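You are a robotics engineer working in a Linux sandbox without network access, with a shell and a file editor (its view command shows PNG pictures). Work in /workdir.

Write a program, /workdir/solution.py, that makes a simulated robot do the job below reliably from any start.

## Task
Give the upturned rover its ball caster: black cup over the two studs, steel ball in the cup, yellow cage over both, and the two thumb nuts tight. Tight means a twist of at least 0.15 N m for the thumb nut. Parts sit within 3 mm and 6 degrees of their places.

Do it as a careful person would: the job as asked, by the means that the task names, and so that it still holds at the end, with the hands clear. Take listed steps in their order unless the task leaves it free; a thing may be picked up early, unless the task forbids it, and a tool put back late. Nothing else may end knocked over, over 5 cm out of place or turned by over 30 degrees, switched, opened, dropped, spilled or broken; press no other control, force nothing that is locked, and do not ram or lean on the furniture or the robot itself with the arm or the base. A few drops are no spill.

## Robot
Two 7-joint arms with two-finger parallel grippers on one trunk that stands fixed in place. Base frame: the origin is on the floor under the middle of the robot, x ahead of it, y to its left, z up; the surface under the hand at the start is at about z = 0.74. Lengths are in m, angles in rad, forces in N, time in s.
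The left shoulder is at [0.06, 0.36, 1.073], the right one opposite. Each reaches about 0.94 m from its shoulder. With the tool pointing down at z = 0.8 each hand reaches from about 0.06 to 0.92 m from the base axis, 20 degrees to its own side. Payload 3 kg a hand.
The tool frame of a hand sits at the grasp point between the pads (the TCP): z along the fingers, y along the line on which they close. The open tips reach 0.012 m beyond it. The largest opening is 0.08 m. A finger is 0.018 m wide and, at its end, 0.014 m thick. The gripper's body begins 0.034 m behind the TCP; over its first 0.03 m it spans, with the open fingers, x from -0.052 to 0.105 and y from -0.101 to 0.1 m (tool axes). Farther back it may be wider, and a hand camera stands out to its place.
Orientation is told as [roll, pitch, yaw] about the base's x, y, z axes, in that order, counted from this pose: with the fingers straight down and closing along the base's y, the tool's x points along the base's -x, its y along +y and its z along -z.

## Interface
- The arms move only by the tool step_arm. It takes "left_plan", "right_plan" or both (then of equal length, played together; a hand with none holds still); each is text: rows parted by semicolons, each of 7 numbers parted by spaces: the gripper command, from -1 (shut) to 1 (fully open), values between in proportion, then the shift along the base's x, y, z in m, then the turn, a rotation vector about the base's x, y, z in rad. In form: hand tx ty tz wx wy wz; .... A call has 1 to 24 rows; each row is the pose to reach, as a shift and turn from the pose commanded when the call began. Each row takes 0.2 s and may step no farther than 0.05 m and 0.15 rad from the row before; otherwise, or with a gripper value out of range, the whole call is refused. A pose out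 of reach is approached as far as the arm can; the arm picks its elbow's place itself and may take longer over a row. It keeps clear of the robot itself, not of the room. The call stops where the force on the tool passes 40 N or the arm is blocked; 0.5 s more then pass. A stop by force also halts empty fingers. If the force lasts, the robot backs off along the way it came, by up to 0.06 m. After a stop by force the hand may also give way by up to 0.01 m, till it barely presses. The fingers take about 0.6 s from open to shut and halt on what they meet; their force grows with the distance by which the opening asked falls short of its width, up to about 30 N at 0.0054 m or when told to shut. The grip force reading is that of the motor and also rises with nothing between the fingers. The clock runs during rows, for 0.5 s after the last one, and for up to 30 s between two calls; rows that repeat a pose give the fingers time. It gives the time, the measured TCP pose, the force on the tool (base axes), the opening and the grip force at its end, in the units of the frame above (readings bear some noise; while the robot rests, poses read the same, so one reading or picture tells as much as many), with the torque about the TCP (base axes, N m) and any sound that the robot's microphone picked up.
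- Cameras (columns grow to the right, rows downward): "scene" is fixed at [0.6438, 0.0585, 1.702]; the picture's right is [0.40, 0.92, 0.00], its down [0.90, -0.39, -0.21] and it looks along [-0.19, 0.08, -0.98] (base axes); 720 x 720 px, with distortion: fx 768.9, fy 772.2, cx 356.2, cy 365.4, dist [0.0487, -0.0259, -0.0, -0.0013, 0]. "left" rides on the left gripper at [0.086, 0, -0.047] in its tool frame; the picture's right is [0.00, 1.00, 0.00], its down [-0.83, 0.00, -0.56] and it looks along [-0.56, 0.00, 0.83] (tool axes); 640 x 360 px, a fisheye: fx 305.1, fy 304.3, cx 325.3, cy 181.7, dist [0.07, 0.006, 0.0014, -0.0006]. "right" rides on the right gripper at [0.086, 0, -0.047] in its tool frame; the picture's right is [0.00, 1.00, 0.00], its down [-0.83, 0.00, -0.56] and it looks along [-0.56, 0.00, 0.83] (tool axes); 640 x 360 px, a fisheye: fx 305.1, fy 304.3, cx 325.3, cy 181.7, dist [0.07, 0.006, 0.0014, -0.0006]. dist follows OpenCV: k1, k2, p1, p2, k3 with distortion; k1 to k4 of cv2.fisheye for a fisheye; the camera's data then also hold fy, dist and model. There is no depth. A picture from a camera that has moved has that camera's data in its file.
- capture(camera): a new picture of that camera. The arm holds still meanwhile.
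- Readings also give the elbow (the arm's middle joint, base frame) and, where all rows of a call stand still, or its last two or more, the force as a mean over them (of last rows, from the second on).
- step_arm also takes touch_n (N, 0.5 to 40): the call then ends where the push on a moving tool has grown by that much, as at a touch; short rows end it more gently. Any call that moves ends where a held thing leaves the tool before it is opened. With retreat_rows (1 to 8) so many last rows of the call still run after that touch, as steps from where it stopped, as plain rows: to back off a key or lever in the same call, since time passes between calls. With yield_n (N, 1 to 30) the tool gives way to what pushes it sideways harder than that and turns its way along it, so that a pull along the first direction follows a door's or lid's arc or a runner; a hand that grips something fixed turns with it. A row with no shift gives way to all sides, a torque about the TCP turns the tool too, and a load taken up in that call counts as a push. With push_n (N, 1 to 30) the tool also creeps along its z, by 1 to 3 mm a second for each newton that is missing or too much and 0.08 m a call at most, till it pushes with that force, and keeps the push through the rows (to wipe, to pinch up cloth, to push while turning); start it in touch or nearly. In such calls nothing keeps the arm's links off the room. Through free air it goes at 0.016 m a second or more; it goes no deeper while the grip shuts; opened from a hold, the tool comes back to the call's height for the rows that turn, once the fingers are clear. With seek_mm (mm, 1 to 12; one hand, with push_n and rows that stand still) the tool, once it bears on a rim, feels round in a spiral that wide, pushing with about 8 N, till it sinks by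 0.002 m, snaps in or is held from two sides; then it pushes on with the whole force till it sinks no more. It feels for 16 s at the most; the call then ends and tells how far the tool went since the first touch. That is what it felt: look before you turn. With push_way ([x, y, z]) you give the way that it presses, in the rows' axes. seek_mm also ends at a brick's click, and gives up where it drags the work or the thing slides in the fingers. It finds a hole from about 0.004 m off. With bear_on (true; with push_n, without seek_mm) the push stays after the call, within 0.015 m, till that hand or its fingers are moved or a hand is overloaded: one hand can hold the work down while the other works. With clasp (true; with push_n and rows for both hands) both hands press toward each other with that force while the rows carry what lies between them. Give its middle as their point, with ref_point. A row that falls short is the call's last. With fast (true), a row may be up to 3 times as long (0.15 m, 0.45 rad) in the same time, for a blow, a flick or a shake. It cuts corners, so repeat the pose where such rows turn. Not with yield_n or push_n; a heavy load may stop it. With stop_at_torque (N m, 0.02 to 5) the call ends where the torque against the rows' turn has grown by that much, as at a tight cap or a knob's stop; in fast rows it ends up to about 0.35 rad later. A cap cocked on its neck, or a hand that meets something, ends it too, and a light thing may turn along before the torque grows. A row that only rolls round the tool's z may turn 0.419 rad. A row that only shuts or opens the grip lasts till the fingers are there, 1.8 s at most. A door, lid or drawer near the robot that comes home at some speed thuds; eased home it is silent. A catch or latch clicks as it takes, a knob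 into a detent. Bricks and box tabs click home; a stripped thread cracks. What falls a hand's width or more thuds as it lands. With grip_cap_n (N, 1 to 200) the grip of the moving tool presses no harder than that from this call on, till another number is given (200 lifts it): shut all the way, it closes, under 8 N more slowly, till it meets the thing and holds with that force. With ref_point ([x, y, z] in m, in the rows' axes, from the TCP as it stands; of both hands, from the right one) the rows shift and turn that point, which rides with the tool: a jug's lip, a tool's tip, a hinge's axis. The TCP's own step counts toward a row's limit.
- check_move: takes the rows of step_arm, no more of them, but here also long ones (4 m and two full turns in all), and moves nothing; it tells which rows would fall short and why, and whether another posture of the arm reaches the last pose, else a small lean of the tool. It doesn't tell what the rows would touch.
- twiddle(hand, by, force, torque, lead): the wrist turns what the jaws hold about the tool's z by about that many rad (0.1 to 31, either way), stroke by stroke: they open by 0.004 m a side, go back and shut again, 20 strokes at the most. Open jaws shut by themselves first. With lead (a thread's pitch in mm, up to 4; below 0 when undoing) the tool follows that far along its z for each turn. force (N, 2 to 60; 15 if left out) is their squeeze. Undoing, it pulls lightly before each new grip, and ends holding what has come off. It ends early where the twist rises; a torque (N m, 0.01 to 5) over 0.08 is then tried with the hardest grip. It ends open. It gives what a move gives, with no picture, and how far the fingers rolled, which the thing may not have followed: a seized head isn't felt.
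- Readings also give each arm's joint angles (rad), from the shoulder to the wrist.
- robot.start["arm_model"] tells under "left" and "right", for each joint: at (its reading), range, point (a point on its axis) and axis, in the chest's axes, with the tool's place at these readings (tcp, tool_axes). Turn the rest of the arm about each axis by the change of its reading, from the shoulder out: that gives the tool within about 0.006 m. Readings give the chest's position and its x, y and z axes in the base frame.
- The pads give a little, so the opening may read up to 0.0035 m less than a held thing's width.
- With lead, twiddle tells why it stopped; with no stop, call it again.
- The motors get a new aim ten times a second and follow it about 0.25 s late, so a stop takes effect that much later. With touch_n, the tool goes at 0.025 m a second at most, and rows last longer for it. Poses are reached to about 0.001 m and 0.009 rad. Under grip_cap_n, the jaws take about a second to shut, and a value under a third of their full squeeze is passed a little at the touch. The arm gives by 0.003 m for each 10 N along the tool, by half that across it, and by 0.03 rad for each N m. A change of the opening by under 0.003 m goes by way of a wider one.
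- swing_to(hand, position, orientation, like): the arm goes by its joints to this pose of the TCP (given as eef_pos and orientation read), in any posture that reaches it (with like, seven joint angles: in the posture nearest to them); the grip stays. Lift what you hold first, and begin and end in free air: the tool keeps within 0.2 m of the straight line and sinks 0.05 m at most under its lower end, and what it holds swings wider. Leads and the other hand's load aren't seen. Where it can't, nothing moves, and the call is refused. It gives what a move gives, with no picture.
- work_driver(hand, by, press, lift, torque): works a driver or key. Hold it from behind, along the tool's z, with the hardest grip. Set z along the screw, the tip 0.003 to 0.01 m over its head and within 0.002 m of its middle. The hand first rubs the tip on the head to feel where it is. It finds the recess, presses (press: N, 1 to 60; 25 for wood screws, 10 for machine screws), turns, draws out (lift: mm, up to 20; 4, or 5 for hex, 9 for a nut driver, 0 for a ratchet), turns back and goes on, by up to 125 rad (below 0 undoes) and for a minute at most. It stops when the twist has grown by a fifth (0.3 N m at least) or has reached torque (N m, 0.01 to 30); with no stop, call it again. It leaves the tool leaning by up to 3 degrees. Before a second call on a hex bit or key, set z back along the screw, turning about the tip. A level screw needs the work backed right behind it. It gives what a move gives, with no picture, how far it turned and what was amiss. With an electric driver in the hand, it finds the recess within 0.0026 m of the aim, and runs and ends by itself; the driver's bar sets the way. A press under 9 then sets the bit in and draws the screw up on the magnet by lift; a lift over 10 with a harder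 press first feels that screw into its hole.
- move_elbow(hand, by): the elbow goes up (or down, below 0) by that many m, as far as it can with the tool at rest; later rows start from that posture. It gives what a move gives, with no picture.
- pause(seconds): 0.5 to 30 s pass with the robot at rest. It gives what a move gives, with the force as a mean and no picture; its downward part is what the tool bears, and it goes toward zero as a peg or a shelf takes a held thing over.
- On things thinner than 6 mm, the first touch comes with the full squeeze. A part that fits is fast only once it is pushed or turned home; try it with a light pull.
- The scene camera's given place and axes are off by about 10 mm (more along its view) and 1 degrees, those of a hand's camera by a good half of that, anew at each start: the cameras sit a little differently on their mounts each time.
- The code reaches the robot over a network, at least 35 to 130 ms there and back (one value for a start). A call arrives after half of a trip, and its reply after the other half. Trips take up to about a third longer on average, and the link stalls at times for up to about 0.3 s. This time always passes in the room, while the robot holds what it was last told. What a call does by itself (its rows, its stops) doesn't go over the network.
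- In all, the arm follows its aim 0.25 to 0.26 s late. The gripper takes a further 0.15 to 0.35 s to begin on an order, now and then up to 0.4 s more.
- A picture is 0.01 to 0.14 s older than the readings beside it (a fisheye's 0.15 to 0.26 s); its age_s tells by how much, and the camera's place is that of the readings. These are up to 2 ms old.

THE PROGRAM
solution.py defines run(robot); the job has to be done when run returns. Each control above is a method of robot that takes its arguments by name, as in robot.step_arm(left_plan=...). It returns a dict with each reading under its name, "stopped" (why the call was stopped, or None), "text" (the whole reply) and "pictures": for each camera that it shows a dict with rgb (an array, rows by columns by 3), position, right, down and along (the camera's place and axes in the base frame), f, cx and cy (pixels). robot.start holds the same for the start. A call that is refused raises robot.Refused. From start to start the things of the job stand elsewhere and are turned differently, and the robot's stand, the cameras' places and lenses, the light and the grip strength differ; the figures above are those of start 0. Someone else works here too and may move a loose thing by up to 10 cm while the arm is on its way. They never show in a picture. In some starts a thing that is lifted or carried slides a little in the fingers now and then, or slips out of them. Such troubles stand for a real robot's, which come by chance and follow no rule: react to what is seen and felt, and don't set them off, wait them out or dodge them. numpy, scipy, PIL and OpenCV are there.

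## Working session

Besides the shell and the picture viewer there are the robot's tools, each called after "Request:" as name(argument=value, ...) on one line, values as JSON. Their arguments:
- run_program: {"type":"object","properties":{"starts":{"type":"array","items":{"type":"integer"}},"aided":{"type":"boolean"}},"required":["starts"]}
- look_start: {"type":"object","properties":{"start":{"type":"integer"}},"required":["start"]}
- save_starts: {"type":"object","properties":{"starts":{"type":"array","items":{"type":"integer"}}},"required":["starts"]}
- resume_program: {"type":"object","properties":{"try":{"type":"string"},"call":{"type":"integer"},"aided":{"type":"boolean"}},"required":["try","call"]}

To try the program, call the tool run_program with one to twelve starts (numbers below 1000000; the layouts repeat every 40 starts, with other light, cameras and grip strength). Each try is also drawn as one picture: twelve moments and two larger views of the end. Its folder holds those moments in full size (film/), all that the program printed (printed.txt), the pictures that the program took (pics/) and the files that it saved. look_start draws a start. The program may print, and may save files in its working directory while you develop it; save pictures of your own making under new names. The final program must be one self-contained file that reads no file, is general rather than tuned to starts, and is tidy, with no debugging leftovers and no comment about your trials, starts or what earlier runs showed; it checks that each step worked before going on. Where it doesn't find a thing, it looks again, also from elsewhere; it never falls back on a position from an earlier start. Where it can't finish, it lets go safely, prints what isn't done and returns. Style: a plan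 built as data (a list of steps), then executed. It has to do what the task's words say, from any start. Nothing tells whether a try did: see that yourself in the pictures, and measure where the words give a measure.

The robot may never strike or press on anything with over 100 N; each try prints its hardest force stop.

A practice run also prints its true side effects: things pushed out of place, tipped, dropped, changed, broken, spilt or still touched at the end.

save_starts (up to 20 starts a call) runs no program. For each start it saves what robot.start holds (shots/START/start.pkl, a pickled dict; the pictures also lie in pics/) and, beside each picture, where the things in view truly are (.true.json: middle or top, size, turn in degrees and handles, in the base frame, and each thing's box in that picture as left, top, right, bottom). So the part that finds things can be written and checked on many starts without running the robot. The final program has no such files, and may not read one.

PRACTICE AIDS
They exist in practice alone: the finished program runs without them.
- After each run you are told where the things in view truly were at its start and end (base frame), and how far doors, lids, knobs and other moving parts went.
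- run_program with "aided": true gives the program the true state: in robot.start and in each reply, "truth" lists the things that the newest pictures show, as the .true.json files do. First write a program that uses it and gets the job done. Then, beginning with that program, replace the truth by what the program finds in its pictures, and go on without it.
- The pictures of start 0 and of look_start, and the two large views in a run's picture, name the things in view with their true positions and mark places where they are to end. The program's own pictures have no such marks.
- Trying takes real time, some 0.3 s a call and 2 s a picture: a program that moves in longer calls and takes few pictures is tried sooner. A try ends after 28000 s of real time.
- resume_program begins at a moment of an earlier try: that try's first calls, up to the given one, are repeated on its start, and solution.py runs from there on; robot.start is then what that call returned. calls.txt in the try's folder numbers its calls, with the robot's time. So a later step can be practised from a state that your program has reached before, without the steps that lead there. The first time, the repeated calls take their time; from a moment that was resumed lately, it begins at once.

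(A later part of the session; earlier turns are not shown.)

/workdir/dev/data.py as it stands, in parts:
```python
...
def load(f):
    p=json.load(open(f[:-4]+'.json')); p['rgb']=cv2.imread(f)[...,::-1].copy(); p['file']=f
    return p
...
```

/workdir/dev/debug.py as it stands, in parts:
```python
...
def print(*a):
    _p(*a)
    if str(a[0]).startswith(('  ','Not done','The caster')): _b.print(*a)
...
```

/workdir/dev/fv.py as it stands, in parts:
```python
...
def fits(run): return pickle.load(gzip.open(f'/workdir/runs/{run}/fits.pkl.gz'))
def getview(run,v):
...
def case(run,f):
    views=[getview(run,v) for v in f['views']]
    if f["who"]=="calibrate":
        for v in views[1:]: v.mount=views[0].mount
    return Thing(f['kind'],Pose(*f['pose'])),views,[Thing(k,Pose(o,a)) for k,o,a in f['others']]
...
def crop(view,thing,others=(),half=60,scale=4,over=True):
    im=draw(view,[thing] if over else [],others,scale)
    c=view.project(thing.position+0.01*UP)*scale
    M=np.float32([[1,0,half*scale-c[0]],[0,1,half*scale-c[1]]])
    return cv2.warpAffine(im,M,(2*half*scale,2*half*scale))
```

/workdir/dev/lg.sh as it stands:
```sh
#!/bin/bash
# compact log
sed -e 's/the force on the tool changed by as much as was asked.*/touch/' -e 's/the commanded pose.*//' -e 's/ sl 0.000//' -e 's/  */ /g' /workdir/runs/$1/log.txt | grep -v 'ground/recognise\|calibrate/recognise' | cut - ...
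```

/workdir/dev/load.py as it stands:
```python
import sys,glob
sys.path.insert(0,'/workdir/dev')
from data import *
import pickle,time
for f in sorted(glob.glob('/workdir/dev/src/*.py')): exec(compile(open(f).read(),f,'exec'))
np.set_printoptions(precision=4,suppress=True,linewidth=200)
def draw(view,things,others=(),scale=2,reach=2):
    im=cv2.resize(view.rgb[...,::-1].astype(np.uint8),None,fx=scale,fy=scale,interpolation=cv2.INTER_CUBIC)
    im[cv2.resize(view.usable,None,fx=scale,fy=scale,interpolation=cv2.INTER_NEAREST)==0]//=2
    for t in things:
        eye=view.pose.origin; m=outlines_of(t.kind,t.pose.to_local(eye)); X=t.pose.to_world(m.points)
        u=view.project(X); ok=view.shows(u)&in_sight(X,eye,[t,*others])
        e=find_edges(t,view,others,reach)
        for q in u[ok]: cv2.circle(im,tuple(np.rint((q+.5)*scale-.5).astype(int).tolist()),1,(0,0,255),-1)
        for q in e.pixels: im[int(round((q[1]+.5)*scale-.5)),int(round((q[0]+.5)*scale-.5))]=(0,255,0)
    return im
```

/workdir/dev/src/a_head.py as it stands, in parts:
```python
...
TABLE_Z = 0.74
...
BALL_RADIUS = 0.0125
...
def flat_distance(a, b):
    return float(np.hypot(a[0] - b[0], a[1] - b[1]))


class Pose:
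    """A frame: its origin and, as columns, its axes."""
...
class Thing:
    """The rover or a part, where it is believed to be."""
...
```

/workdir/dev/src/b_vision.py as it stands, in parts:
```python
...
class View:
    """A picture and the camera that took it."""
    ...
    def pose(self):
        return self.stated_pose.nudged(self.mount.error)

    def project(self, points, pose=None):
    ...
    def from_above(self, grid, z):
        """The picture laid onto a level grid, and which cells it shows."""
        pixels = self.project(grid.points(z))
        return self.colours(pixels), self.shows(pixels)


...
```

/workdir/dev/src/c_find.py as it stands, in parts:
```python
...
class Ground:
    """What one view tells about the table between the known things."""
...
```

```bash
cd /workdir/dev && cat > t18.py <<'E'
from fv import *
run=sys.argv[1]; tag=sys.argv[2]; centre=np.array(eval(sys.argv[3]))
F=[f for f in fits(run) if f['views'][-1][0]==tag]
f=F[-1]
t,views,others=case(run,f)
import copy
# all things known: use the fit's own list plus itself
things=[Thing(f['kind'],Pose(*f['out']))]+others
seen={}
for g in fits(run):
    if g['views'][-1][0]==tag:
        for k,o,a in g['others']+[(g['kind'],*g['out'])]:
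            if not any(tt.kind==k and flat_distance(tt.position,o)<0.02 for tt in things): things.append(Thing(k,Pose(o,a)))
print([(t.kind,t.position) for t in things])
g=Ground(views[0],centre,things)
col,shown=views[0].from_above(g.grid,0.745)
im=col[...,::-1].astype(np.uint8)
a=im.copy(); a[g.heights>TABLE_Z+0.001]=(0,0,255); a[g.heights>TABLE_Z+0.02]=(255,0,255); a[g.inland<0]//=3
b=im.copy(); b[g.room>0.02]=(0,128,255); b[g.room>0.027]=(0,255,0)
out=np.hstack([im,a,b])[::-1,::-1]
cv2.imwrite('m1.png',cv2.resize(out,None,fx=1.5,fy=1.5))
E
python3 t18.py 020_start10 058l "[0.64,0.06,0.74]"
```

```text
[('nut', array([ 0.6492, -0.0571,  0.7414])), ('rover', array([ 0.7446, -0.196 ,  0.79  ])), ('cup', array([0.6873, 0.1596, 0.7459])), ('ball', array([ 0.541 , -0.0534,  0.7425])), ('cage', array([0.5973, 0.1589, 0.7456])), ('nut', array([ 0.5463, -0.186 ,  0.7409])), ('nut', array([ 0.5505, -0.1651,  0.7425]))]
```

View /workdir/dev/m1.png

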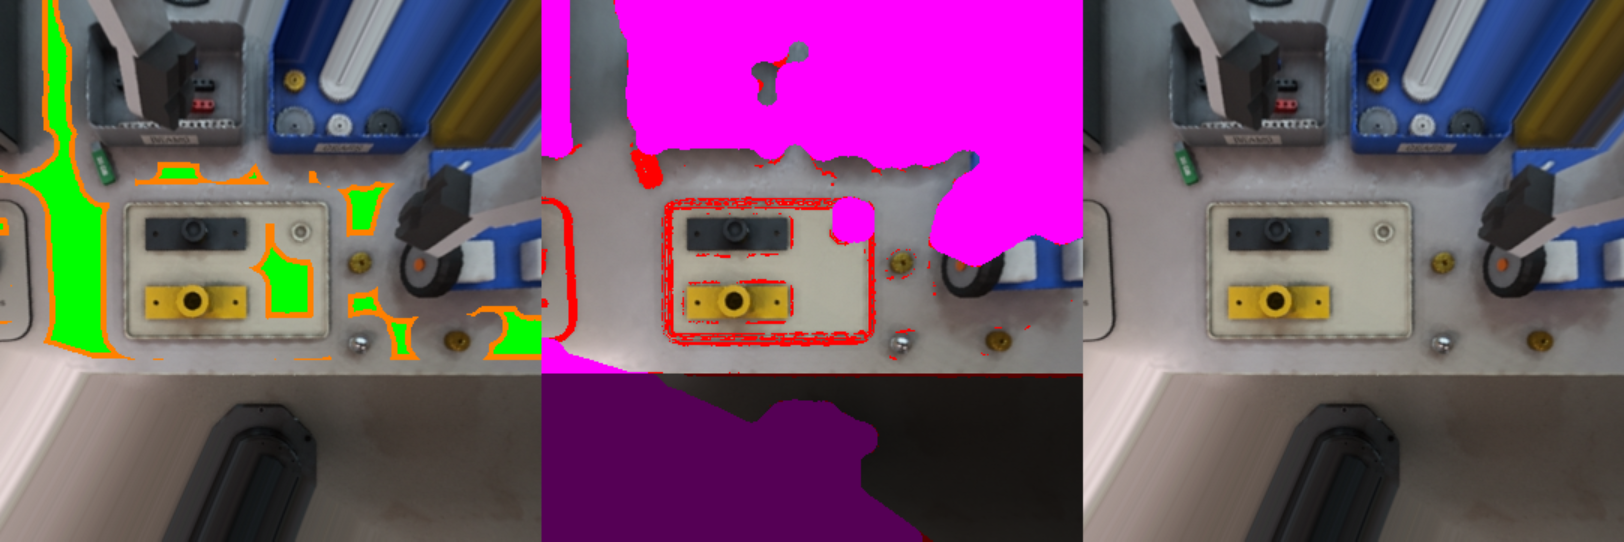

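```bash
cd /workdir && dev/lg.sh 020_start16 200 | sed -n '/put the ball/,$p' | grep -v "recognise/recognise \(cage\|cup\)" | head -90
```

```text
put the ball in the cup
 fit recognise/recognise nut ['127r'] sup 1.00 at [ 0.6538 -0.0037 0.7406] yaw 0.000 moved [ 1.9 -1.2 -1.9] err [1.8 2.3 0.6]
 grasp #83 ball right cost 0.2 crowd 0.0 yaw 2.09 lean -0.00 direct True
 ball ['127r', '136r'] sup 0.69 at [0.5051 0.2037 0.743 ] moved [-0.1 0.3 0.5] err [ 0.1 -3.3 2.5]
 fit trim_rover/rover_in rover ['146r'] sup 0.91 at [ 0.687 -0.1573 0.79 ] yaw 1.765 moved [-0.3 -0.2 0. ] err [-0.1 -0. -0. ]
 #96 t=149.6 ["stopped in row 10 (right hand): touch
 the ball stopped 8.8 mm from its seat; lining it up again
 fit trim_rover/rover_in rover ['152r'] sup 0.91 at [ 0.6872 -0.1573 0.79 ] yaw 1.762 moved [ 0.2 -0. 0. ] err [ 0. -0. -0.]
 #101 t=155.4 ["stopped in row 10 (right hand): touch
 the ball stopped 8.3 mm from its seat; lining it up again
 fit trim_rover/rover_in rover ['158r'] sup 0.90 at [ 0.6872 -0.1574 0.79 ] yaw 1.763 moved [ 0. -0.1 0. ] err [ 0.1 -0.1 -0. ]
 #115 t=169.5 ["stopped in row 2 (right hand): touch
 fit trim_rover/rover_in rover ['172r'] sup 0.92 at [ 0.6872 -0.1575 0.79 ] yaw 1.762 moved [-0. -0.2 0. ] err [ 0.1 -0.3 -0. ]
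== #119 t=172.8
put the cage over both
 fit recognise/recognise nut ['183l'] sup 0.97 at [ 0.5849 -0.0103 0.7405] yaw -0.000 moved [-0.2 -2.3 -2. ] err [-3.1 2.7 0.5]
 fit recognise/recognise nut ['183l'] sup 1.00 at [ 0.6491 -0.0035 0.7405] yaw 0.000 moved [ 0.3 -2.2 -2. ] err [-2.9 2.5 0.5]
 grasp #124 cage left cost 3.9 crowd 0.0 yaw 0.05 lean -0.00 direct False
 fit recognise/recognise nut ['186l'] sup 0.79 at [ 0.5847 -0.0114 0.7419] yaw -0.000 moved [-0.1 0.2 -0.6] err [-3.3 1.6 1.9]
 set down at [0.6381 0.1414 0.7655]
 fit fetch/pick cage ['183l', '193l'] sup 0.80 at [0.6496 0.2332 0.7441] yaw 0.053 moved [ 0. -0.2 0. ] err [-1.4 0.2 -0.9]
 #138 t=207.5 ["stopped in row 5 (left hand): touch
 fit recognise/recognise nut ['219r'] sup 0.86 at [ 0.6536 -0.0052 0.7415] yaw 0.000 moved [ 0. 0. -1.] err [1.6 0.8 1.5]
 grasp #144 cage right cost 0.0 crowd 0.0 yaw 0.55 lean -0.00 direct True
 fit fetch/pick cage ['219r', '225r'] sup 0.83 at [0.6394 0.1425 0.7447] yaw 0.547 moved [-0.7 -0.6 1.1] err [ 0.4 -0.5 -0.3]
 fit line_up/measure_grip cage ['235r'] sup 0.97 at [ 0.6841 -0.1573 0.8577] yaw 1.758 sl 0.001 moved [-0.5 -0.6 0.3] err [-0.9 -0.3 -0.3]
 fit trim_rover/rover_in rover ['235r'] sup 0.78 at [ 0.6875 -0.1571 0.79 ] yaw 1.760 moved [ 0.3 0.4 -0. ] err [ 0.4 0.2 -0. ]
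 #164 t=246.1 ["stopped in row 3 (right hand): touch
 #165 t=253.3 ['the right tool went since the first touch: [-0.0006, 0.0007, -0.0179]', 'stopped in row 2 (right hand): it sank and bears again, or is held from two sides; 
 fit trim_rover/rover_in rover ['256r'] sup 0.77 at [ 0.6874 -0.1573 0.79 ] yaw 1.761 moved [-0.1 -0.1 -0. ] err [ 0.3 0. -0. ]
 fit install/shows_in_place cage ['256r'] sup 0.74 at [ 0.6875 -0.1556 0.796 ] yaw 1.755 sl 0.006 moved [ 0.1 1.6 -0.1] err [-0.5 0.4 -0. ]
== #169 t=256.6
put the first nut on its stud
 fit recognise/recognise nut ['260r'] sup 0.75 at [ 0.6521 -0.0064 0.7422] yaw 0.000 moved [-0.4 -0.5 -0.3] err [ 0.1 -0.4 2.2]
 fit fetch/rover_in rover ['260r'] sup 0.73 at [ 0.6887 -0.1563 0.79 ] yaw 1.763 moved [ 1.3 0.9 -0. ] err [ 1.6 1. -0. ]
 fit recognise/recognise nut ['260r'] sup 1.00 at [ 0.5882 -0.0137 0.7416] yaw -0.000 moved [ 0.1 -0.2 -0.9] err [ 0.2 -0.7 1.6]
 grasp #172 nut left cost 4.4 crowd 0.4 yaw -1.31 lean 0.00 direct False
 fit recognise/recognise nut ['270l'] sup 0.90 at [ 0.5866 -0.0124 0.7414] yaw -0.000 moved [-0. 0. -1.1] err [-1.4 0.6 1.4]
 set down at [0.7081 0.0176 0.7565]
 fit fetch/pick nut ['260r', '279l'] sup 0.82 at [ 0.652 -0.0057 0.7385] yaw 0.000 moved [-0.1 0.7 -3.7] err [-0. 0.3 -1.5]
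 #185 t=285.2 ['heard: thud']
 #186 t=286.4 ['stopped in row 3 (left hand): the held thing left the tool; 
 the nut slipped out
 fit trim_rover/rover_in rover ['298r'] sup 0.90 at [ 0.687 -0.1571 0.79 ] yaw 1.763 moved [-0.4 0.2 -0. ] err [-0.2 0.2 -0. ]
 fit recognise/recognise nut ['308r'] sup 0.97 at [ 0.5882 -0.0133 0.7422] yaw -0.000 moved [-0.2 -0.1 -0.3] err [ 0.2 -0.3 2.2]
 fit fetch/rover_in rover ['308r'] sup 0.53 at [ 0.6881 -0.1554 0.79 ] yaw 1.764 moved [ 1.1 1.7 -0. ] err [ 0.9 1.8 -0. ]
 grasp #200 nut right cost 2.8 crowd 2.6 yaw -1.05 lean -0.00 direct True
 fit fetch/pick nut ['308r', '318r'] sup 0.80 at [ 0.5884 -0.0132 0.7403] yaw -0.000 moved [ 0.2 0.1 -1.8] err [ 0.4 -0.2 0.3]
 the nut slipped out
 fit trim_rover/rover_in rover ['334r'] sup 0.91 at [ 0.6872 -0.1574 0.79 ] yaw 1.762 moved [ 0.2 -0.3 -0. ] err [ 0. -0.1 -0. ]
 fit recognise/recognise rover ['343r'] sup 0.85 at [ 0.6866 -0.1566 0.79 ] yaw 1.762 moved [-1.9 1.4 0. ] err [-0.6 0.7 0. ]
 fit recognise/recognise nut ['352r'] sup 0.49 at [ 0.6751 -0.005 0.7434] yaw 0.000 moved [-3.2 -0.9 0.9] err [-0.9 1. 3.4]
 fit recognise/recognise nut ['354r'] sup 0.42 at [ 0.6746 -0.0058 0.7427] yaw 0.000 moved [-3.9 -1.2 0.2] err [-1.4 0.2 2.7]
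 fit fetch/rover_in rover ['354r'] sup 0.85 at [ 0.6885 -0.1563 0.79 ] yaw 1.765 moved [ 1.9 0.3 -0. ] err [1.3 1. 0. ]
 grasp #231 nut left cost 4.2 crowd 0.3 yaw -1.31 lean 0.00 direct False
 set down at [0.7306 0.0182 0.7565]
 fit fetch/pick nut ['354r', '370l'] sup 0.30 at [ 0.6738 -0.0062 0.745 ] yaw -0.000 moved [-0.8 -0.4 2.3] err [-2.2 -0.2 5. ]
 the nut is not where it was
 fit trim_rover/rover_in rover ['382r'] sup 0.89 at [ 0.6872 -0.1575 0.79 ] yaw 1.761 moved [ 0.6 -0.9 -0. ] err [ 0.1 -0.3 -0. ]
 fit recognise/recognise rover ['392r'] sup 0.81 at [ 0.687 -0.1567 0.79 ] yaw 1.762 moved [-1.7 1.3 0. ] err [-0.1 0.6 0. ]
 fit recognise/recognise nut ['403r'] sup 0.43 at [ 0.675 -0.0049 0.7434] yaw -0.000 moved [-3.2 -0.8 0.9] err [-1. 1.1 3.4]
 fit recognise/recognise nut ['406r'] sup 0.38 at [ 0.6745 -0.0058 0.743 ] yaw -0.000 moved [-3.6 -1. 0.5] err [-1.5 0.2 3. ]
 fit fetch/rover_in rover ['406r'] sup 0.83 at [ 0.6881 -0.1566 0.79 ] yaw 1.763 moved [ 1.1 0.1 -0. ] err [1. 0.7 0. ]
 grasp #264 nut left cost 4.2 crowd 0.2 yaw -1.57 lean -0.00 direct False
 set down at [0.7305 0.0182 0.7565]
 fit fetch/pick nut ['406r', '423l'] sup 0.26 at [ 0.6787 -0.0047 0.7399] yaw -0.000 moved [ 4.2 1.1 -3. ] err [ 2.7 1.3 -0.1]
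 the nut is not where it was
 fit trim_rover/rover_in rover ['435r'] sup 0.89 at [ 0.6871 -0.1574 0.79 ] yaw 1.762 moved [ 0. -0.7 -0. ] err [-0.1 -0.1 -0. ]
 fit recognise/recognise rover ['444r'] sup 0.83 at [ 0.6868 -0.1568 0.79 ] yaw 1.763 moved [-1.8 1.2 0. ] err [-0.4 0.5 0. ]
 fit recognise/recognise nut ['453r'] sup 0.46 at [ 0.6752 -0.005 0.7433] yaw -0.000 moved [-3. -0.8 0.8] err [-0.8 1. 3.3]
 fit recognise/recognise nut ['455r'] sup 0.38 at [ 0.6745 -0.0059 0.7431] yaw 0.000 moved [-4. -1.1 0.6] err [-1.5 0.1 3.1]
 fit fetch/rover_in rover ['455r'] sup 0.87 at [ 0.6885 -0.1564 0.79 ] yaw 1.766 moved [ 1.7 0.4 -0. ] err [1.3 0.9 0. ]
 grasp #295 nut left cost 4.3 crowd 0.3 yaw -1.57 lean -0.00 direct False
 set down at [0.7305 0.0181 0.7565]
 fit fetch/pick nut ['455r', '475l'] sup 0.30 at [ 0.6784 -0.0049 0.7398] yaw -0.000 moved [ 3.9 1. -3.3] err [ 2.4 1.1 -0.2]
 the nut is not where it was
 fit trim_rover/rover_in rover ['486r'] sup 0.93 at [ 0.6869 -0.1573 0.79 ] yaw 1.762 moved [ 0.2 -0.5 -0. ] err [-0.2 -0. 0. ]
 fit recognise/recognise rover ['496r'] sup 0.85 at [ 0.6866 -0.1566 0.79 ] yaw 1.762 moved [-1.7 1.2 0. ] err [-0.5 0.6 0. ]
 fit recognise/recognise nut ['507r'] sup 0.53 at [ 0.6753 -0.005 0.7435] yaw 0.000 moved [-3.1 -0.8 1. ] err [-0.7 1. 3.5]
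 fit recognise/recognise nut ['509r'] sup 0.40 at [ 0.6742 -0.0058 0.743 ] yaw 0.000 moved [-4.1 -1.2 0.5] err [-1.8 0.2 3. ]
 fit fetch/rover_in rover ['509r'] sup 0.83 at [ 0.6883 -0.1564 0.79 ] yaw 1.763 moved [ 1.7 0.2 -0. ] err [1.1 0.8 0. ]
 grasp #329 nut left cost 4.2 crowd 0.2 yaw -1.31 lean -0.00 direct False
 set down at [0.7302 0.0182 0.7565]
 fit fetch/pick nut ['509r', '528l'] sup 0.26 at [ 0.6735 -0.0063 0.7451] yaw -0.000 moved [-0.7 -0.4 2.1] err [-2.5 -0.3 5.1]
 the nut is not where it was
 fit trim_rover/rover_in rover ['540r'] sup 0.91 at [ 0.6869 -0.1572 0.79 ] yaw 1.763 moved [ 0.3 -0.5 -0. ] err [-0.2 0.1 0. ]
 fit recognise/recognise rover ['550r'] sup 0.87 at [ 0.6868 -0.1566 0.79 ] yaw 1.761 moved [-1.6 1.3 0. ] err [-0.3 0.7 0. ]
 fit recognise/recognise nut ['560r'] sup 0.45 at [ 0.6754 -0.0051 0.7432] yaw -0.000 moved [-2.9 -0.9 0.7] err [-0.6 0.9 3.2]
 fit recognise/recognise nut ['562r'] sup 0.39 at [ 0.6744 -0.0059 0.7429] yaw -0.000 moved [-4.1 -1.1 0.4] err [-1.6 0.1 2.9]
 fit fetch/rover_in rover ['562r'] sup 0.84 at [ 0.6885 -0.1565 0.79 ] yaw 1.764 moved [ 1.7 0.1 -0. ] err [1.3 0.8 0. ]
```

```bash
cd /workdir && dev/lg.sh 020_start9 200 | sed -n '/put the cage/,/first nut/p' | head -50
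```

```text
put the cage over both
 fit recognise/recognise cage ['223l'] sup 1.00 at [0.6981 0.1996 0.7451] yaw 1.565 moved [-0.8 0.3 2.6] err [ 0.1 -0.4 0.1]
 fit recognise/recognise nut ['223l'] sup 0.75 at [0.614 0.0979 0.7416] yaw -0.000 moved [ 0.5 0.6 -0.9] err [-0. 0.9 1.6]
 grasp #140 cage left cost 4.0 crowd 0.0 yaw -1.58 lean -0.00 direct False
 fit recognise/recognise nut ['227l'] sup 0.88 at [0.6137 0.0965 0.7416] yaw -0.000 moved [ 0.2 0.1 -0.9] err [-0.3 -0.5 1.6]
 set down at [ 0.6321 -0.0863 0.7655]
 fit fetch/pick cage ['223l', '236l'] sup 0.89 at [0.6982 0.1996 0.7451] yaw 1.565 moved [ 0.1 -0. -0. ] err [ 0.2 -0.4 0.1]
 #155 t=249.8 ["stopped in row 16 (left hand): touch
 the cage does not come to rest on the table
 #160 t=260.6 ["stopped in row 5 (left hand): touch
 fit recognise/recognise cage ['269l'] sup 0.98 at [0.6981 0.1991 0.7441] yaw 1.570 moved [0.1 0.2 1.6] err [ 1.1 0.1 -0.9]
 fit recognise/recognise nut ['269l'] sup 0.71 at [0.6137 0.0981 0.7419] yaw -0.000 moved [ 0.2 0.7 -0.6] err [-0.3 1.1 1.9]
 fit recognise/recognise nut ['269l'] sup 0.97 at [0.873 0.1445 0.7406] yaw -0.000 moved [ 4. -1.4 -1.9] err [-1. -1.5 0.6]
 grasp #167 cage left cost 4.0 crowd 0.0 yaw -1.57 lean -0.00 direct False
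 fit recognise/recognise nut ['272l'] sup 0.84 at [0.6139 0.0964 0.7416] yaw -0.000 moved [ 0.3 -0.1 -0.9] err [-0.1 -0.6 1.6]
 set down at [ 0.6322 -0.0866 0.7655]
 fit fetch/pick cage ['269l', '280l'] sup 0.91 at [0.6975 0.1992 0.7454] yaw 1.572 moved [-0.6 0.1 1.3] err [0.5 0.2 0.4]
 #180 t=293.6 ["stopped in row 15 (left hand): touch
 the cage does not come to rest on the table
 #185 t=304.1 ["stopped in row 4 (left hand): touch
 fit recognise/recognise cage ['311l'] sup 0.98 at [0.6972 0.1991 0.744 ] yaw 1.571 moved [0.1 0.1 1.5] err [ 0.2 0.1 -1. ]
 fit recognise/recognise nut ['311l'] sup 0.72 at [0.6135 0.0983 0.7421] yaw 0.000 moved [ 0.2 0.8 -0.4] err [-0.5 1.3 2.1]
 fit recognise/recognise nut ['311l'] sup 0.97 at [0.8728 0.1445 0.7404] yaw -0.000 moved [ 4. -1.6 -2.1] err [-1.2 -1.5 0.4]
 grasp #191 cage left cost 4.0 crowd 0.0 yaw -1.57 lean -0.00 direct False
 fit recognise/recognise nut ['315l'] sup 0.91 at [0.6138 0.0966 0.7415] yaw -0.000 moved [ 0.3 -0. -1. ] err [-0.2 -0.4 1.5]
 set down at [ 0.6319 -0.0543 0.7655]
 fit fetch/pick cage ['311l', '323l'] sup 0.94 at [0.6971 0.199 0.7451] yaw 1.570 moved [-0.1 -0.1 1.1] err [ 0.1 -0. 0.1]
 #205 t=339.1 ["stopped in row 5 (left hand): touch
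 fit recognise/recognise cage ['351r'] sup 0.99 at [ 0.6332 -0.0529 0.7398] yaw 1.593 moved [ 0.1 0.3 -2.7] err [ 0.2 1.1 -0.2]
 fit fetch/rover_in rover ['351r'] sup 0.73 at [ 0.7864 -0.2004 0.79 ] yaw 0.795 moved [ 1.9 3. -0. ] err [ 1.8 4.2 -0. ]
 fit recognise/recognise nut ['351r'] sup 0.89 at [0.6119 0.0972 0.7406] yaw 0.000 moved [-0.2 0.8 -1.9] err [-2.1 0.2 0.6]
 grasp #211 cage right cost 2.8 crowd 0.9 yaw -0.50 lean -0.00 direct True
 fit fetch/pick cage ['351r', '360r'] sup 0.96 at [ 0.6334 -0.0528 0.7397] yaw 1.595 moved [ 0.2 0.1 -0.1] err [ 0.4 1.2 -0.3]
 fit line_up/measure_grip cage ['372r'] sup 0.92 at [ 0.7835 -0.203 0.8577] yaw -2.348 sl 0.011 moved [-0.6 0.4 -0.4] err [-0.5 1. -0.3]
 fit trim_rover/rover_in rover ['372r'] sup 0.96 at [ 0.7846 -0.2039 0.79 ] yaw 0.797 moved [ 0.2 -0.5 -0. ] err [0. 0.7 0. ]
 #228 t=379.9 ["stopped in row 6 (right hand): touch
 fit trim_rover/rover_in rover ['383r'] sup 0.86 at [ 0.7845 -0.2039 0.79 ] yaw 0.796 moved [-0.1 0.1 -0. ] err [-0.1 0.7 -0. ]
 fit install/shows_in_place cage ['383r'] sup 0.89 at [ 0.7847 -0.2033 0.7958] yaw 0.794 sl 0.007 moved [ 0.2 0.5 -0.3] err [-0.3 0.7 -0.2]
== #232 t=383.2
put the first nut on its stud
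```

```bash
cd /workdir/dev && grep -n "#18[1-7] \|#20[3-9] \|#21[01] " ../runs/020_start16/calls_log.txt | cut -c1-260; grep "#15[45] " ../runs/020_start9/calls_log.txt | cut -c1-250; cat > t19.py <<'E'
from fv import *
run=sys.argv[1]; tags=sys.argv[2].split(','); kind=sys.argv[3]
ims=[]
for tag in tags:
    f=[f for f in fits(run) if f['views'][-1][0]==tag and f['kind']==kind][-1]
    t,views,others=case(run,f); t=Thing(kind,Pose(*f['out']))
    ims.append(crop(views[-1],t,others,half=int(sys.argv[4]),scale=int(sys.argv[5]),over=False))
cv2.imwrite('m1.png',np.hstack(ims))
E
python3 t19.py 020_start16 354r,370l,423l nut 80 3; python3 - <<'E'
import cv2,numpy as np
a=cv2.imread('/workdir/dev/m1.png')
import glob
print(sorted(glob.glob('/workdir/runs/020_start9/film/*')))
E
cp m1.png m2.png; python3 t18.py 020_start9 227l "[0.66,0.06,0.74]"
```

```text
181:#181 t=279.4 capture {'camera': 'left'} 
182:#182 t=280.4 step_arm {} left rows=1 p=[0.6525, -0.0058, 0.7878] o=[0.002, 0.0, -1.309] F=[-0.3, 0.4, 0.7] T=[0.0, 0.0, -0.01] w=0.0357 []
183:#183 t=282.6 step_arm {'touch_n': 4.0} left rows=8 p=[0.6528, -0.0056, 0.753] o=[0.004, 0.0, -1.309] F=[0.2, -1.2, -0.1] T=[-0.04, -0.01, -0.01] w=0.0357 []
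184:#184 t=283.8 step_arm {} left rows=1 p=[0.6527, -0.0056, 0.7528] o=[0.004, 0.0, -1.309] F=[0.6, -0.6, 0.3] T=[0.0, 0.01, -0.02] w=0.0253 []
185:#185 t=285.2 step_arm {} left rows=4 p=[0.6523, -0.0075, 0.8803] o=[0.004, 0.002, -1.309] F=[0.1, 0.1, 0.1] T=[-0.02, 0.02, 0.01] w=0.025 ['heard: thud']
186:#186 t=286.4 step_arm {} left rows=4 p=[0.6756, 0.0026, 0.8804] o=[0.0, 0.003, -1.086] F=[0.0, 0.0, -0.5] T=[-0.02, 0.05, 0.01] w=0.0 ['stopped in row 3 (left hand): the held thing left the tool; the commanded pose is now the measured one']
187:#187 t=287.5 pause {'seconds': 0.5} []
203:#203 t=318.0 pause {'seconds': 0.5} []
204:#204 t=318.0 capture {'camera': 'right'} 
205:#205 t=319.0 step_arm {} right rows=1 p=[0.5882, -0.0129, 0.7886] o=[-0.002, 0.0, -1.048] F=[-0.5, 0.7, 0.0] T=[0.02, 0.02, 0.0] w=0.0353 []
206:#206 t=321.2 step_arm {'touch_n': 4.0} right rows=8 p=[0.5891, -0.0128, 0.754] o=[-0.002, 0.002, -1.048] F=[-0.6, 0.5, -0.2] T=[-0.06, 0.02, -0.03] w=0.0353 []
207:#207 t=322.4 step_arm {} right rows=1 p=[0.589, -0.0128, 0.7538] o=[-0.002, 0.0, -1.048] F=[-0.2, 0.0, -0.2] T=[0.01, -0.01, 0.03] w=0.0242 []
208:#208 t=323.8 step_arm {} right rows=4 p=[0.5908, -0.0166, 0.8805] o=[-0.002, 0.0, -1.048] F=[0.5, 0.0, -0.3] T=[0.0, 0.01, 0.03] w=0.0 []
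209:#209 t=324.8 pause {'seconds': 0.5} []
210:#210 t=325.9 pause {'seconds': 0.5} []
211:#211 t=327.1 step_arm {} right rows=1 p=[0.5909, -0.0165, 0.8807] o=[0.002, 0.0, -1.047] F=[0.7, -0.4, 0.1] T=[0.0, 0.01, 0.04] w=0.0078 []
#154 t=246.1 step_arm {} left rows=9 p=[0.6311, -0.0864, 0.88] o=[0.002, -0.002, -1.574] F=[-0.2, -0.3, -0.8] T=[-0.03, -0.01, 0.0] w=0.0386 []
#155 t=249.8 step_arm {'touch_n': 3.0} left rows=20 p=[0.6325, -0.0863, 0.8113] o=[0.002, 0.0, -1.574] F=[-0.5, 0.6, -0.4] T=[0.0, 0.01, 0.01] w=0.0386 ["stopped in row 16 (left hand): the force on the tool changed by as much as was asked; the comman
['/workdir/runs/020_start9/film/00_0s.png', '/workdir/runs/020_start9/film/01_38s.png', '/workdir/runs/020_start9/film/02_62s.png', '/workdir/runs/020_start9/film/03_105s.png', '/workdir/runs/020_start9/film/04_150s.png', '/workdir/runs/020_start9/film/05_189s.png', '/workdir/runs/020_start9/film/06_263s.png', '/workdir/runs/020_start9/film/07_327s.png', '/workdir/runs/020_start9/film/08_455s.png', '/workdir/runs/020_start9/film/09_629s.png', '/workdir/runs/020_start9/film/10_700s.png', '/workdir/runs/020_start9/film/11_813s.png']
[('nut', array([0.6137, 0.0965, 0.7416])), ('rover', array([ 0.7844, -0.2034,  0.79  ])), ('cage', array([0.6981, 0.1996, 0.7451])), ('nut', array([0.8731, 0.1448, 0.7407])), ('cup', array([ 0.7844, -0.2034,  0.79  ])), ('ball', array([ 0.7844, -0.2034,  0.8097]))]
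```

View /workdir/dev/m2.png

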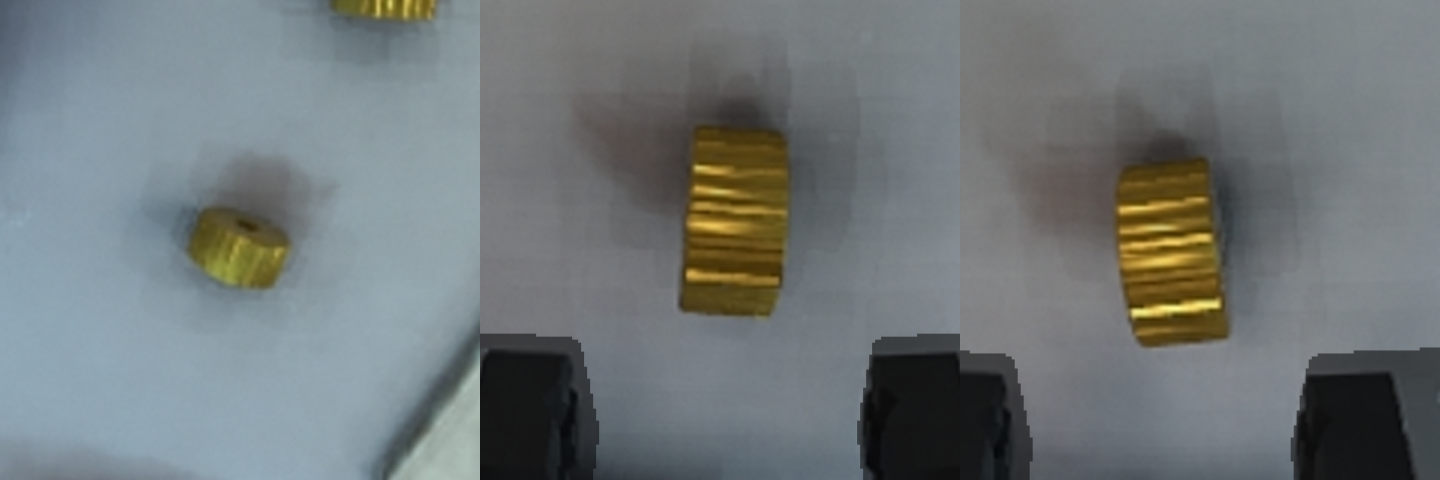

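View /workdir/dev/m1.png

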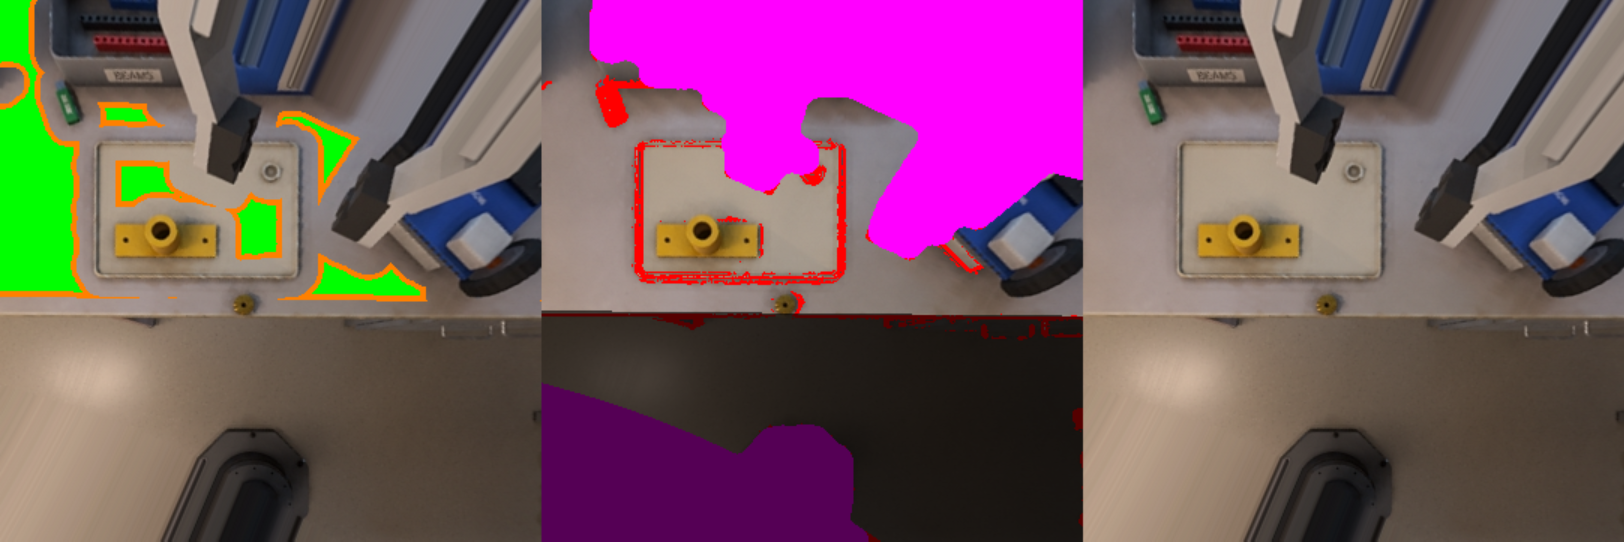

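```bash
cd /workdir && sed -n '86,118p' runs/020_start16/calls_log.txt | grep step_arm | cut -c1-190; grep -H "slipped out" runs/*/log.txt | sed 's/runs.//;s/.log.txt//' | uniq -c
```

```text
#86 t=135.6 step_arm {'touch_n': 4.0} right rows=17 p=[0.5047, 0.2019, 0.7951] o=[0.002, 0.004, 2.094] F=[0.4, 0.2, 0.7] T=[0.06, -0.01, -0.03] w=0.0356 []
#89 t=137.8 step_arm {} right rows=1 p=[0.5049, 0.2033, 0.7968] o=[0.002, 0.004, 2.094] F=[0.4, -0.7, -0.2] T=[-0.03, -0.01, -0.01] w=0.0356 []
#90 t=139.9 step_arm {'touch_n': 4.0} right rows=8 p=[0.5048, 0.2042, 0.762] o=[0.002, 0.004, 2.094] F=[0.8, -0.1, -0.2] T=[-0.02, -0.01, 0.02] w=0.0356 []
#91 t=141.1 step_arm {} right rows=1 p=[0.5049, 0.2041, 0.7615] o=[-0.003, -0.004, 2.094] F=[-0.3, -0.1, -0.1] T=[0.03, 0.0, -0.02] w=0.0241 []
#92 t=142.5 step_arm {} right rows=4 p=[0.507, 0.2042, 0.8817] o=[0.003, -0.003, 2.094] F=[0.0, 1.2, -0.6] T=[-0.01, 0.02, -0.02] w=0.0239 []
#93 t=145.5 step_arm {} right rows=12 p=[0.6897, -0.1563, 0.8796] o=[0.0, -0.004, -2.953] F=[0.1, 1.0, -1.2] T=[0.0, -0.02, 0.01] w=0.0239 []
#96 t=149.6 step_arm {'touch_n': 4.0} right rows=10 p=[0.6856, -0.1571, 0.8375] o=[0.002, -0.004, -2.946] F=[-0.2, 0.0, -0.5] T=[-0.03, 0.0, 0.0] w=0.0239 ["stopped in row 10 (right hand): t
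#97 t=150.6 step_arm {} right rows=2 p=[0.6838, -0.1574, 0.8793] o=[0.002, -0.002, -2.946] F=[-0.7, -0.7, -1.2] T=[-0.01, -0.01, 0.02] w=0.0239 []
#98 t=151.4 step_arm {} right rows=1 p=[0.686, -0.1565, 0.8798] o=[0.002, -0.002, -2.946] F=[-0.3, -0.1, -0.6] T=[-0.02, -0.02, 0.0] w=0.0239 []
#101 t=155.4 step_arm {'touch_n': 4.0} right rows=10 p=[0.6873, -0.1588, 0.837] o=[0.0, -0.002, -2.946] F=[-0.2, -1.1, -0.7] T=[-0.01, -0.02, 0.0] w=0.0239 ["stopped in row 10 (right hand): 
#102 t=156.4 step_arm {} right rows=2 p=[0.6861, -0.1607, 0.8791] o=[0.0, -0.002, -2.948] F=[-0.6, 0.3, 0.3] T=[-0.01, -0.03, -0.01] w=0.0239 []
#103 t=157.2 step_arm {} right rows=1 p=[0.6854, -0.1585, 0.8799] o=[-0.004, 0.007, -2.953] F=[0.6, 0.4, -0.4] T=[0.01, 0.03, 0.0] w=0.0239 []
#106 t=161.0 step_arm {'touch_n': 4.0} right rows=10 p=[0.6877, -0.1568, 0.8351] o=[-0.004, 0.009, -2.953] F=[0.7, -1.9, 2.2] T=[-0.03, -0.02, 0.01] w=0.0239 []
#108 t=162.9 step_arm {} right rows=1 p=[0.6875, -0.157, 0.8352] o=[0.002, 0.0, -2.953] F=[4.0, 1.2, 2.9] T=[0.01, -0.03, 0.01] w=0.0239 []
#110 t=164.7 step_arm {} right rows=1 p=[0.6873, -0.1571, 0.8353] o=[0.002, 0.002, -2.953] F=[5.6, -0.4, 4.1] T=[-0.05, -0.05, 0.0] w=0.0239 []
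#112 t=166.6 step_arm {} right rows=1 p=[0.6867, -0.1569, 0.8354] o=[0.0, 0.005, -2.946] F=[6.3, 1.9, 6.9] T=[0.02, -0.05, 0.02] w=0.0239 []
#114 t=168.5 step_arm {} right rows=1 p=[0.6868, -0.1569, 0.8354] o=[-0.002, 0.002, -2.946] F=[4.9, 0.9, 6.9] T=[0.02, -0.03, 0.01] w=0.0239 []
#115 t=169.5 step_arm {'touch_n': 4.0} right rows=3 p=[0.688, -0.1567, 0.834] o=[-0.003, 0.005, -2.946] F=[1.3, -0.7, 0.4] T=[-0.02, 0.0, -0.04] w=0.0239 ["stopped in row 2 (right hand): the
#116 t=170.7 step_arm {} right rows=1 p=[0.6879, -0.1566, 0.8339] o=[-0.003, 0.005, -2.946] F=[0.4, 0.3, 0.4] T=[0.03, -0.01, 0.01] w=0.0317 []
#117 t=171.7 step_arm {} right rows=2 p=[0.6881, -0.1565, 0.8789] o=[-0.003, 0.005, -2.946] F=[-0.3, -0.4, -1.5] T=[0.03, 0.01, 0.0] w=0.0317 []
      1 015_start13:  the nut slipped out
      1 015_start14:  the cup slipped out
      1 017_start13:  the nut slipped out
      2 020_start16:  the nut slipped out
      1 020_start17:  the nut slipped out
```

```bash
cd /workdir && grep -H "^ *ball \[" runs/0{1[0-9],20}_*/log.txt | sed 's/runs.//;s/.log.txt: *ball//;s/  */ /g' | cut -c1-140 | tail -32; cd dev; python3 - <<'E'
from fv import *
run='020_start16'
F=fits(run)
f=[f for f in F if f['views'][-1][0]=='127r'][-1]
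V=getview(run,f['views'][-1])
c=np.array([0.505,0.207,0.7525])
ims=[]
L=sorted(glob.glob(f'/workdir/runs/{run}/pics/*_right.json'))
pos=[np.array(json.load(open(x))['position']) for x in L]
i=int(np.argmin([np.linalg.norm(p-f['views'][-1][1]) for p in pos]))
for x,s in ((L[i],10),(L[i+1],4)):
    V=View(load(x[:-5]+'.png'),V.mount)
    im=cv2.resize(V.rgb[...,::-1].astype(np.uint8),None,fx=s,fy=s,interpolation=cv2.INTER_CUBIC)
    for cc,col in ((c,(0,255,0)),(np.array([0.5051,0.2037,0.7555]),(0,0,255))):
        u=(V.project(cc)+.5)*s; r=BALL_RADIUS/np.linalg.norm(cc-V.pose.origin)*305*s
        cv2.circle(im,tuple(int(a) for a in u),int(r),col,1)
    M=np.float32([[1,0,250-u[0]],[0,1,250-u[1]]]); ims.append(cv2.warpAffine(im,M,(500,500)))
cv2.imwrite('m1.png',np.hstack(ims))
E
```

```text
014_start6 ['307r', '315r'] sup 0.73 at [0.7447 0.0742 0.74 ] moved [ 1.4 -0.2 -2.5] err [ 0.7 1.2 -0.5]
015_start12 ['167l', '183r'] sup 0.50 at [0.7292 0.1363 0.749 ] moved [-1.5 -0.9 6.5] err [ 0.2 -0.7 -0.5]
015_start13 ['141l', '149l'] sup 0.52 at [0.7874 0.0269 0.7455] moved [-0.5 0.6 3. ] err [ 1.4 -0.1 -0. ]
015_start14 ['192r', '201r'] sup 0.64 at [ 0.7349 -0.0196 0.742 ] moved [-0.9 0.3 -0.5] err [-1.1 -0.6 1.5]
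015_start3 ['088l', '101r'] sup 0.57 at [0.536 0.103 0.7435] moved [-0.5 0.6 1. ] err [-0. 1. -2.]
015_start39 ['160l', '173l'] sup 0.59 at [0.8593 0.3023 0.74 ] moved [ 1.4 1.1 -2.5] err [ 0.3 0.3 -0.5]
015_start39 ['199r', '208r'] sup 0.99 at [0.6763 0.1069 0.7405] moved [ 0.2 0.2 -2. ] err [ 0.3 -0.1 -0. ]
015_start8 ['143l', '159r'] sup 0.59 at [0.758 0.139 0.7415] moved [ 0.4 0.1 -1. ] err [-0. 0. 1.]
016_start0 ['152l', '159l'] sup 1.22 at [0.7203 0.1663 0.74 ] moved [ 1.2 -0.3 -2.5] err [ 1.3 -0.7 -0.5]
016_start1 ['415l', '423l'] sup 0.48 at [0.6623 0.2058 0.7445] moved [-5.3 -3.2 2. ] err [ 0.3 0.8 -1. ]
016_start1 ['522l', '528l'] sup 0.77 at [0.6505 0.1008 0.74 ] moved [ 0.1 0.7 -2.5] err [ 0.5 0.8 -0.5]
016_start10 ['476r', '485r'] sup 0.54 at [ 0.5419 -0.0552 0.74 ] moved [-4.8 1.4 -2.5] err [-1.1 -0.2 -0.5]
016_start10 ['513l', '526l'] sup 0.95 at [0.7428 0.2245 0.7405] moved [ 0.1 0.2 -2. ] err [-0.2 0.5 -0. ]
016_start10 ['586l', '599l'] sup 0.06 at [0.8295 0.246 0.74 ] moved [ 9.4 -8. -2.5] err []
016_start16 ['301r', '309r'] sup 0.67 at [0.5039 0.2061 0.7405] moved [ 0.4 0.2 -2. ] err [-1.1 -0.9 -0. ]
016_start17 ['348r', '355r'] sup 0.76 at [0.5953 0.1897 0.744 ] moved [-1.2 -2.2 1.5] err [-0.7 0.7 -1.5]
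016_start17 ['381l', '397r'] sup 0.63 at [0.6423 0.2605 0.747 ] moved [-0.7 -0.7 4.5] err [ 0.3 -0.5 1.5]
016_start18 ['435l', '449r'] sup 0.75 at [0.6725 0.0514 0.744 ] moved [-1. 0.7 1.5] err [ 0.5 0.4 -1.5]
016_start3 ['393r', '400r'] sup 0.59 at [0.5354 0.1029 0.7455] moved [-0.7 -0.3 3. ] err [-0.6 0.9 -0. ]
016_start3 ['425r', '434r'] sup 0.64 at [0.5542 0.05 0.748 ] moved [0.4 1. 5.5] err [ 0.2 -0. 2.5]
016_start3 ['459r', '468r'] sup 0.58 at [ 0.5844 -0.1004 0.742 ] moved [-1.2 -0.8 -0.5] err [-2.6 0.6 1.5]
016_start8 ['536l', '552r'] sup 0.74 at [0.7579 0.1398 0.7425] moved [0.2 1.4 0. ] err [-0.1 0.8 2. ]
016_start8 ['576r', '584r'] sup 0.77 at [ 0.7247 -0.1275 0.741 ] moved [-0.2 -0.8 -1.5] err [-1.3 0.5 0.5]
016_start8 ['611l', '627r'] sup 0.72 at [0.7525 0.0884 0.742 ] moved [-0. 1.3 -0.5] err [-0.5 0.4 1.5]
020_start13 ['128l', '136l'] sup 0.60 at [0.7882 0.0263 0.7455] moved [0.1 0.8 3. ] err [ 1.2 0.3 -0. ]
020_start16 ['127r', '136r'] sup 0.69 at [0.5051 0.2037 0.743 ] moved [-0.1 0.3 0.5] err [ 0.1 -3.3 2.5]
020_start17 ['155r', '164r'] sup 0.67 at [0.5957 0.1906 0.7435] moved [-0.7 -1.6 1. ] err [-0.3 1.6 -2. ]
020_start18 ['101l', '115r'] sup 0.78 at [0.6714 0.0944 0.7445] moved [-1.4 0.1 2. ] err [ 0.4 0.4 -1. ]
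020_start19 ['089l', '097l'] sup 0.66 at [0.8063 0.3161 0.74 ] moved [ 0.7 0.3 -2.5] err [-0.7 -0.9 -0.5]
020_start4 ['129r', '140r'] sup 0.77 at [ 0.7139 -0.0545 0.7415] moved [-0. 0. -1.] err [ 0.9 -0.5 1. ]
020_start9 ['149r', '159r'] sup 0.79 at [0.6959 0.0056 0.742 ] moved [ 4.1 -8.5 -0.5] err [0.9 1.6 1.5]
020_start9 ['181r', '189r'] sup 0.97 at [0.6946 0.0045 0.7405] moved [-1. 0.4 -2. ] err [-0.4 0.5 -0. ]
```

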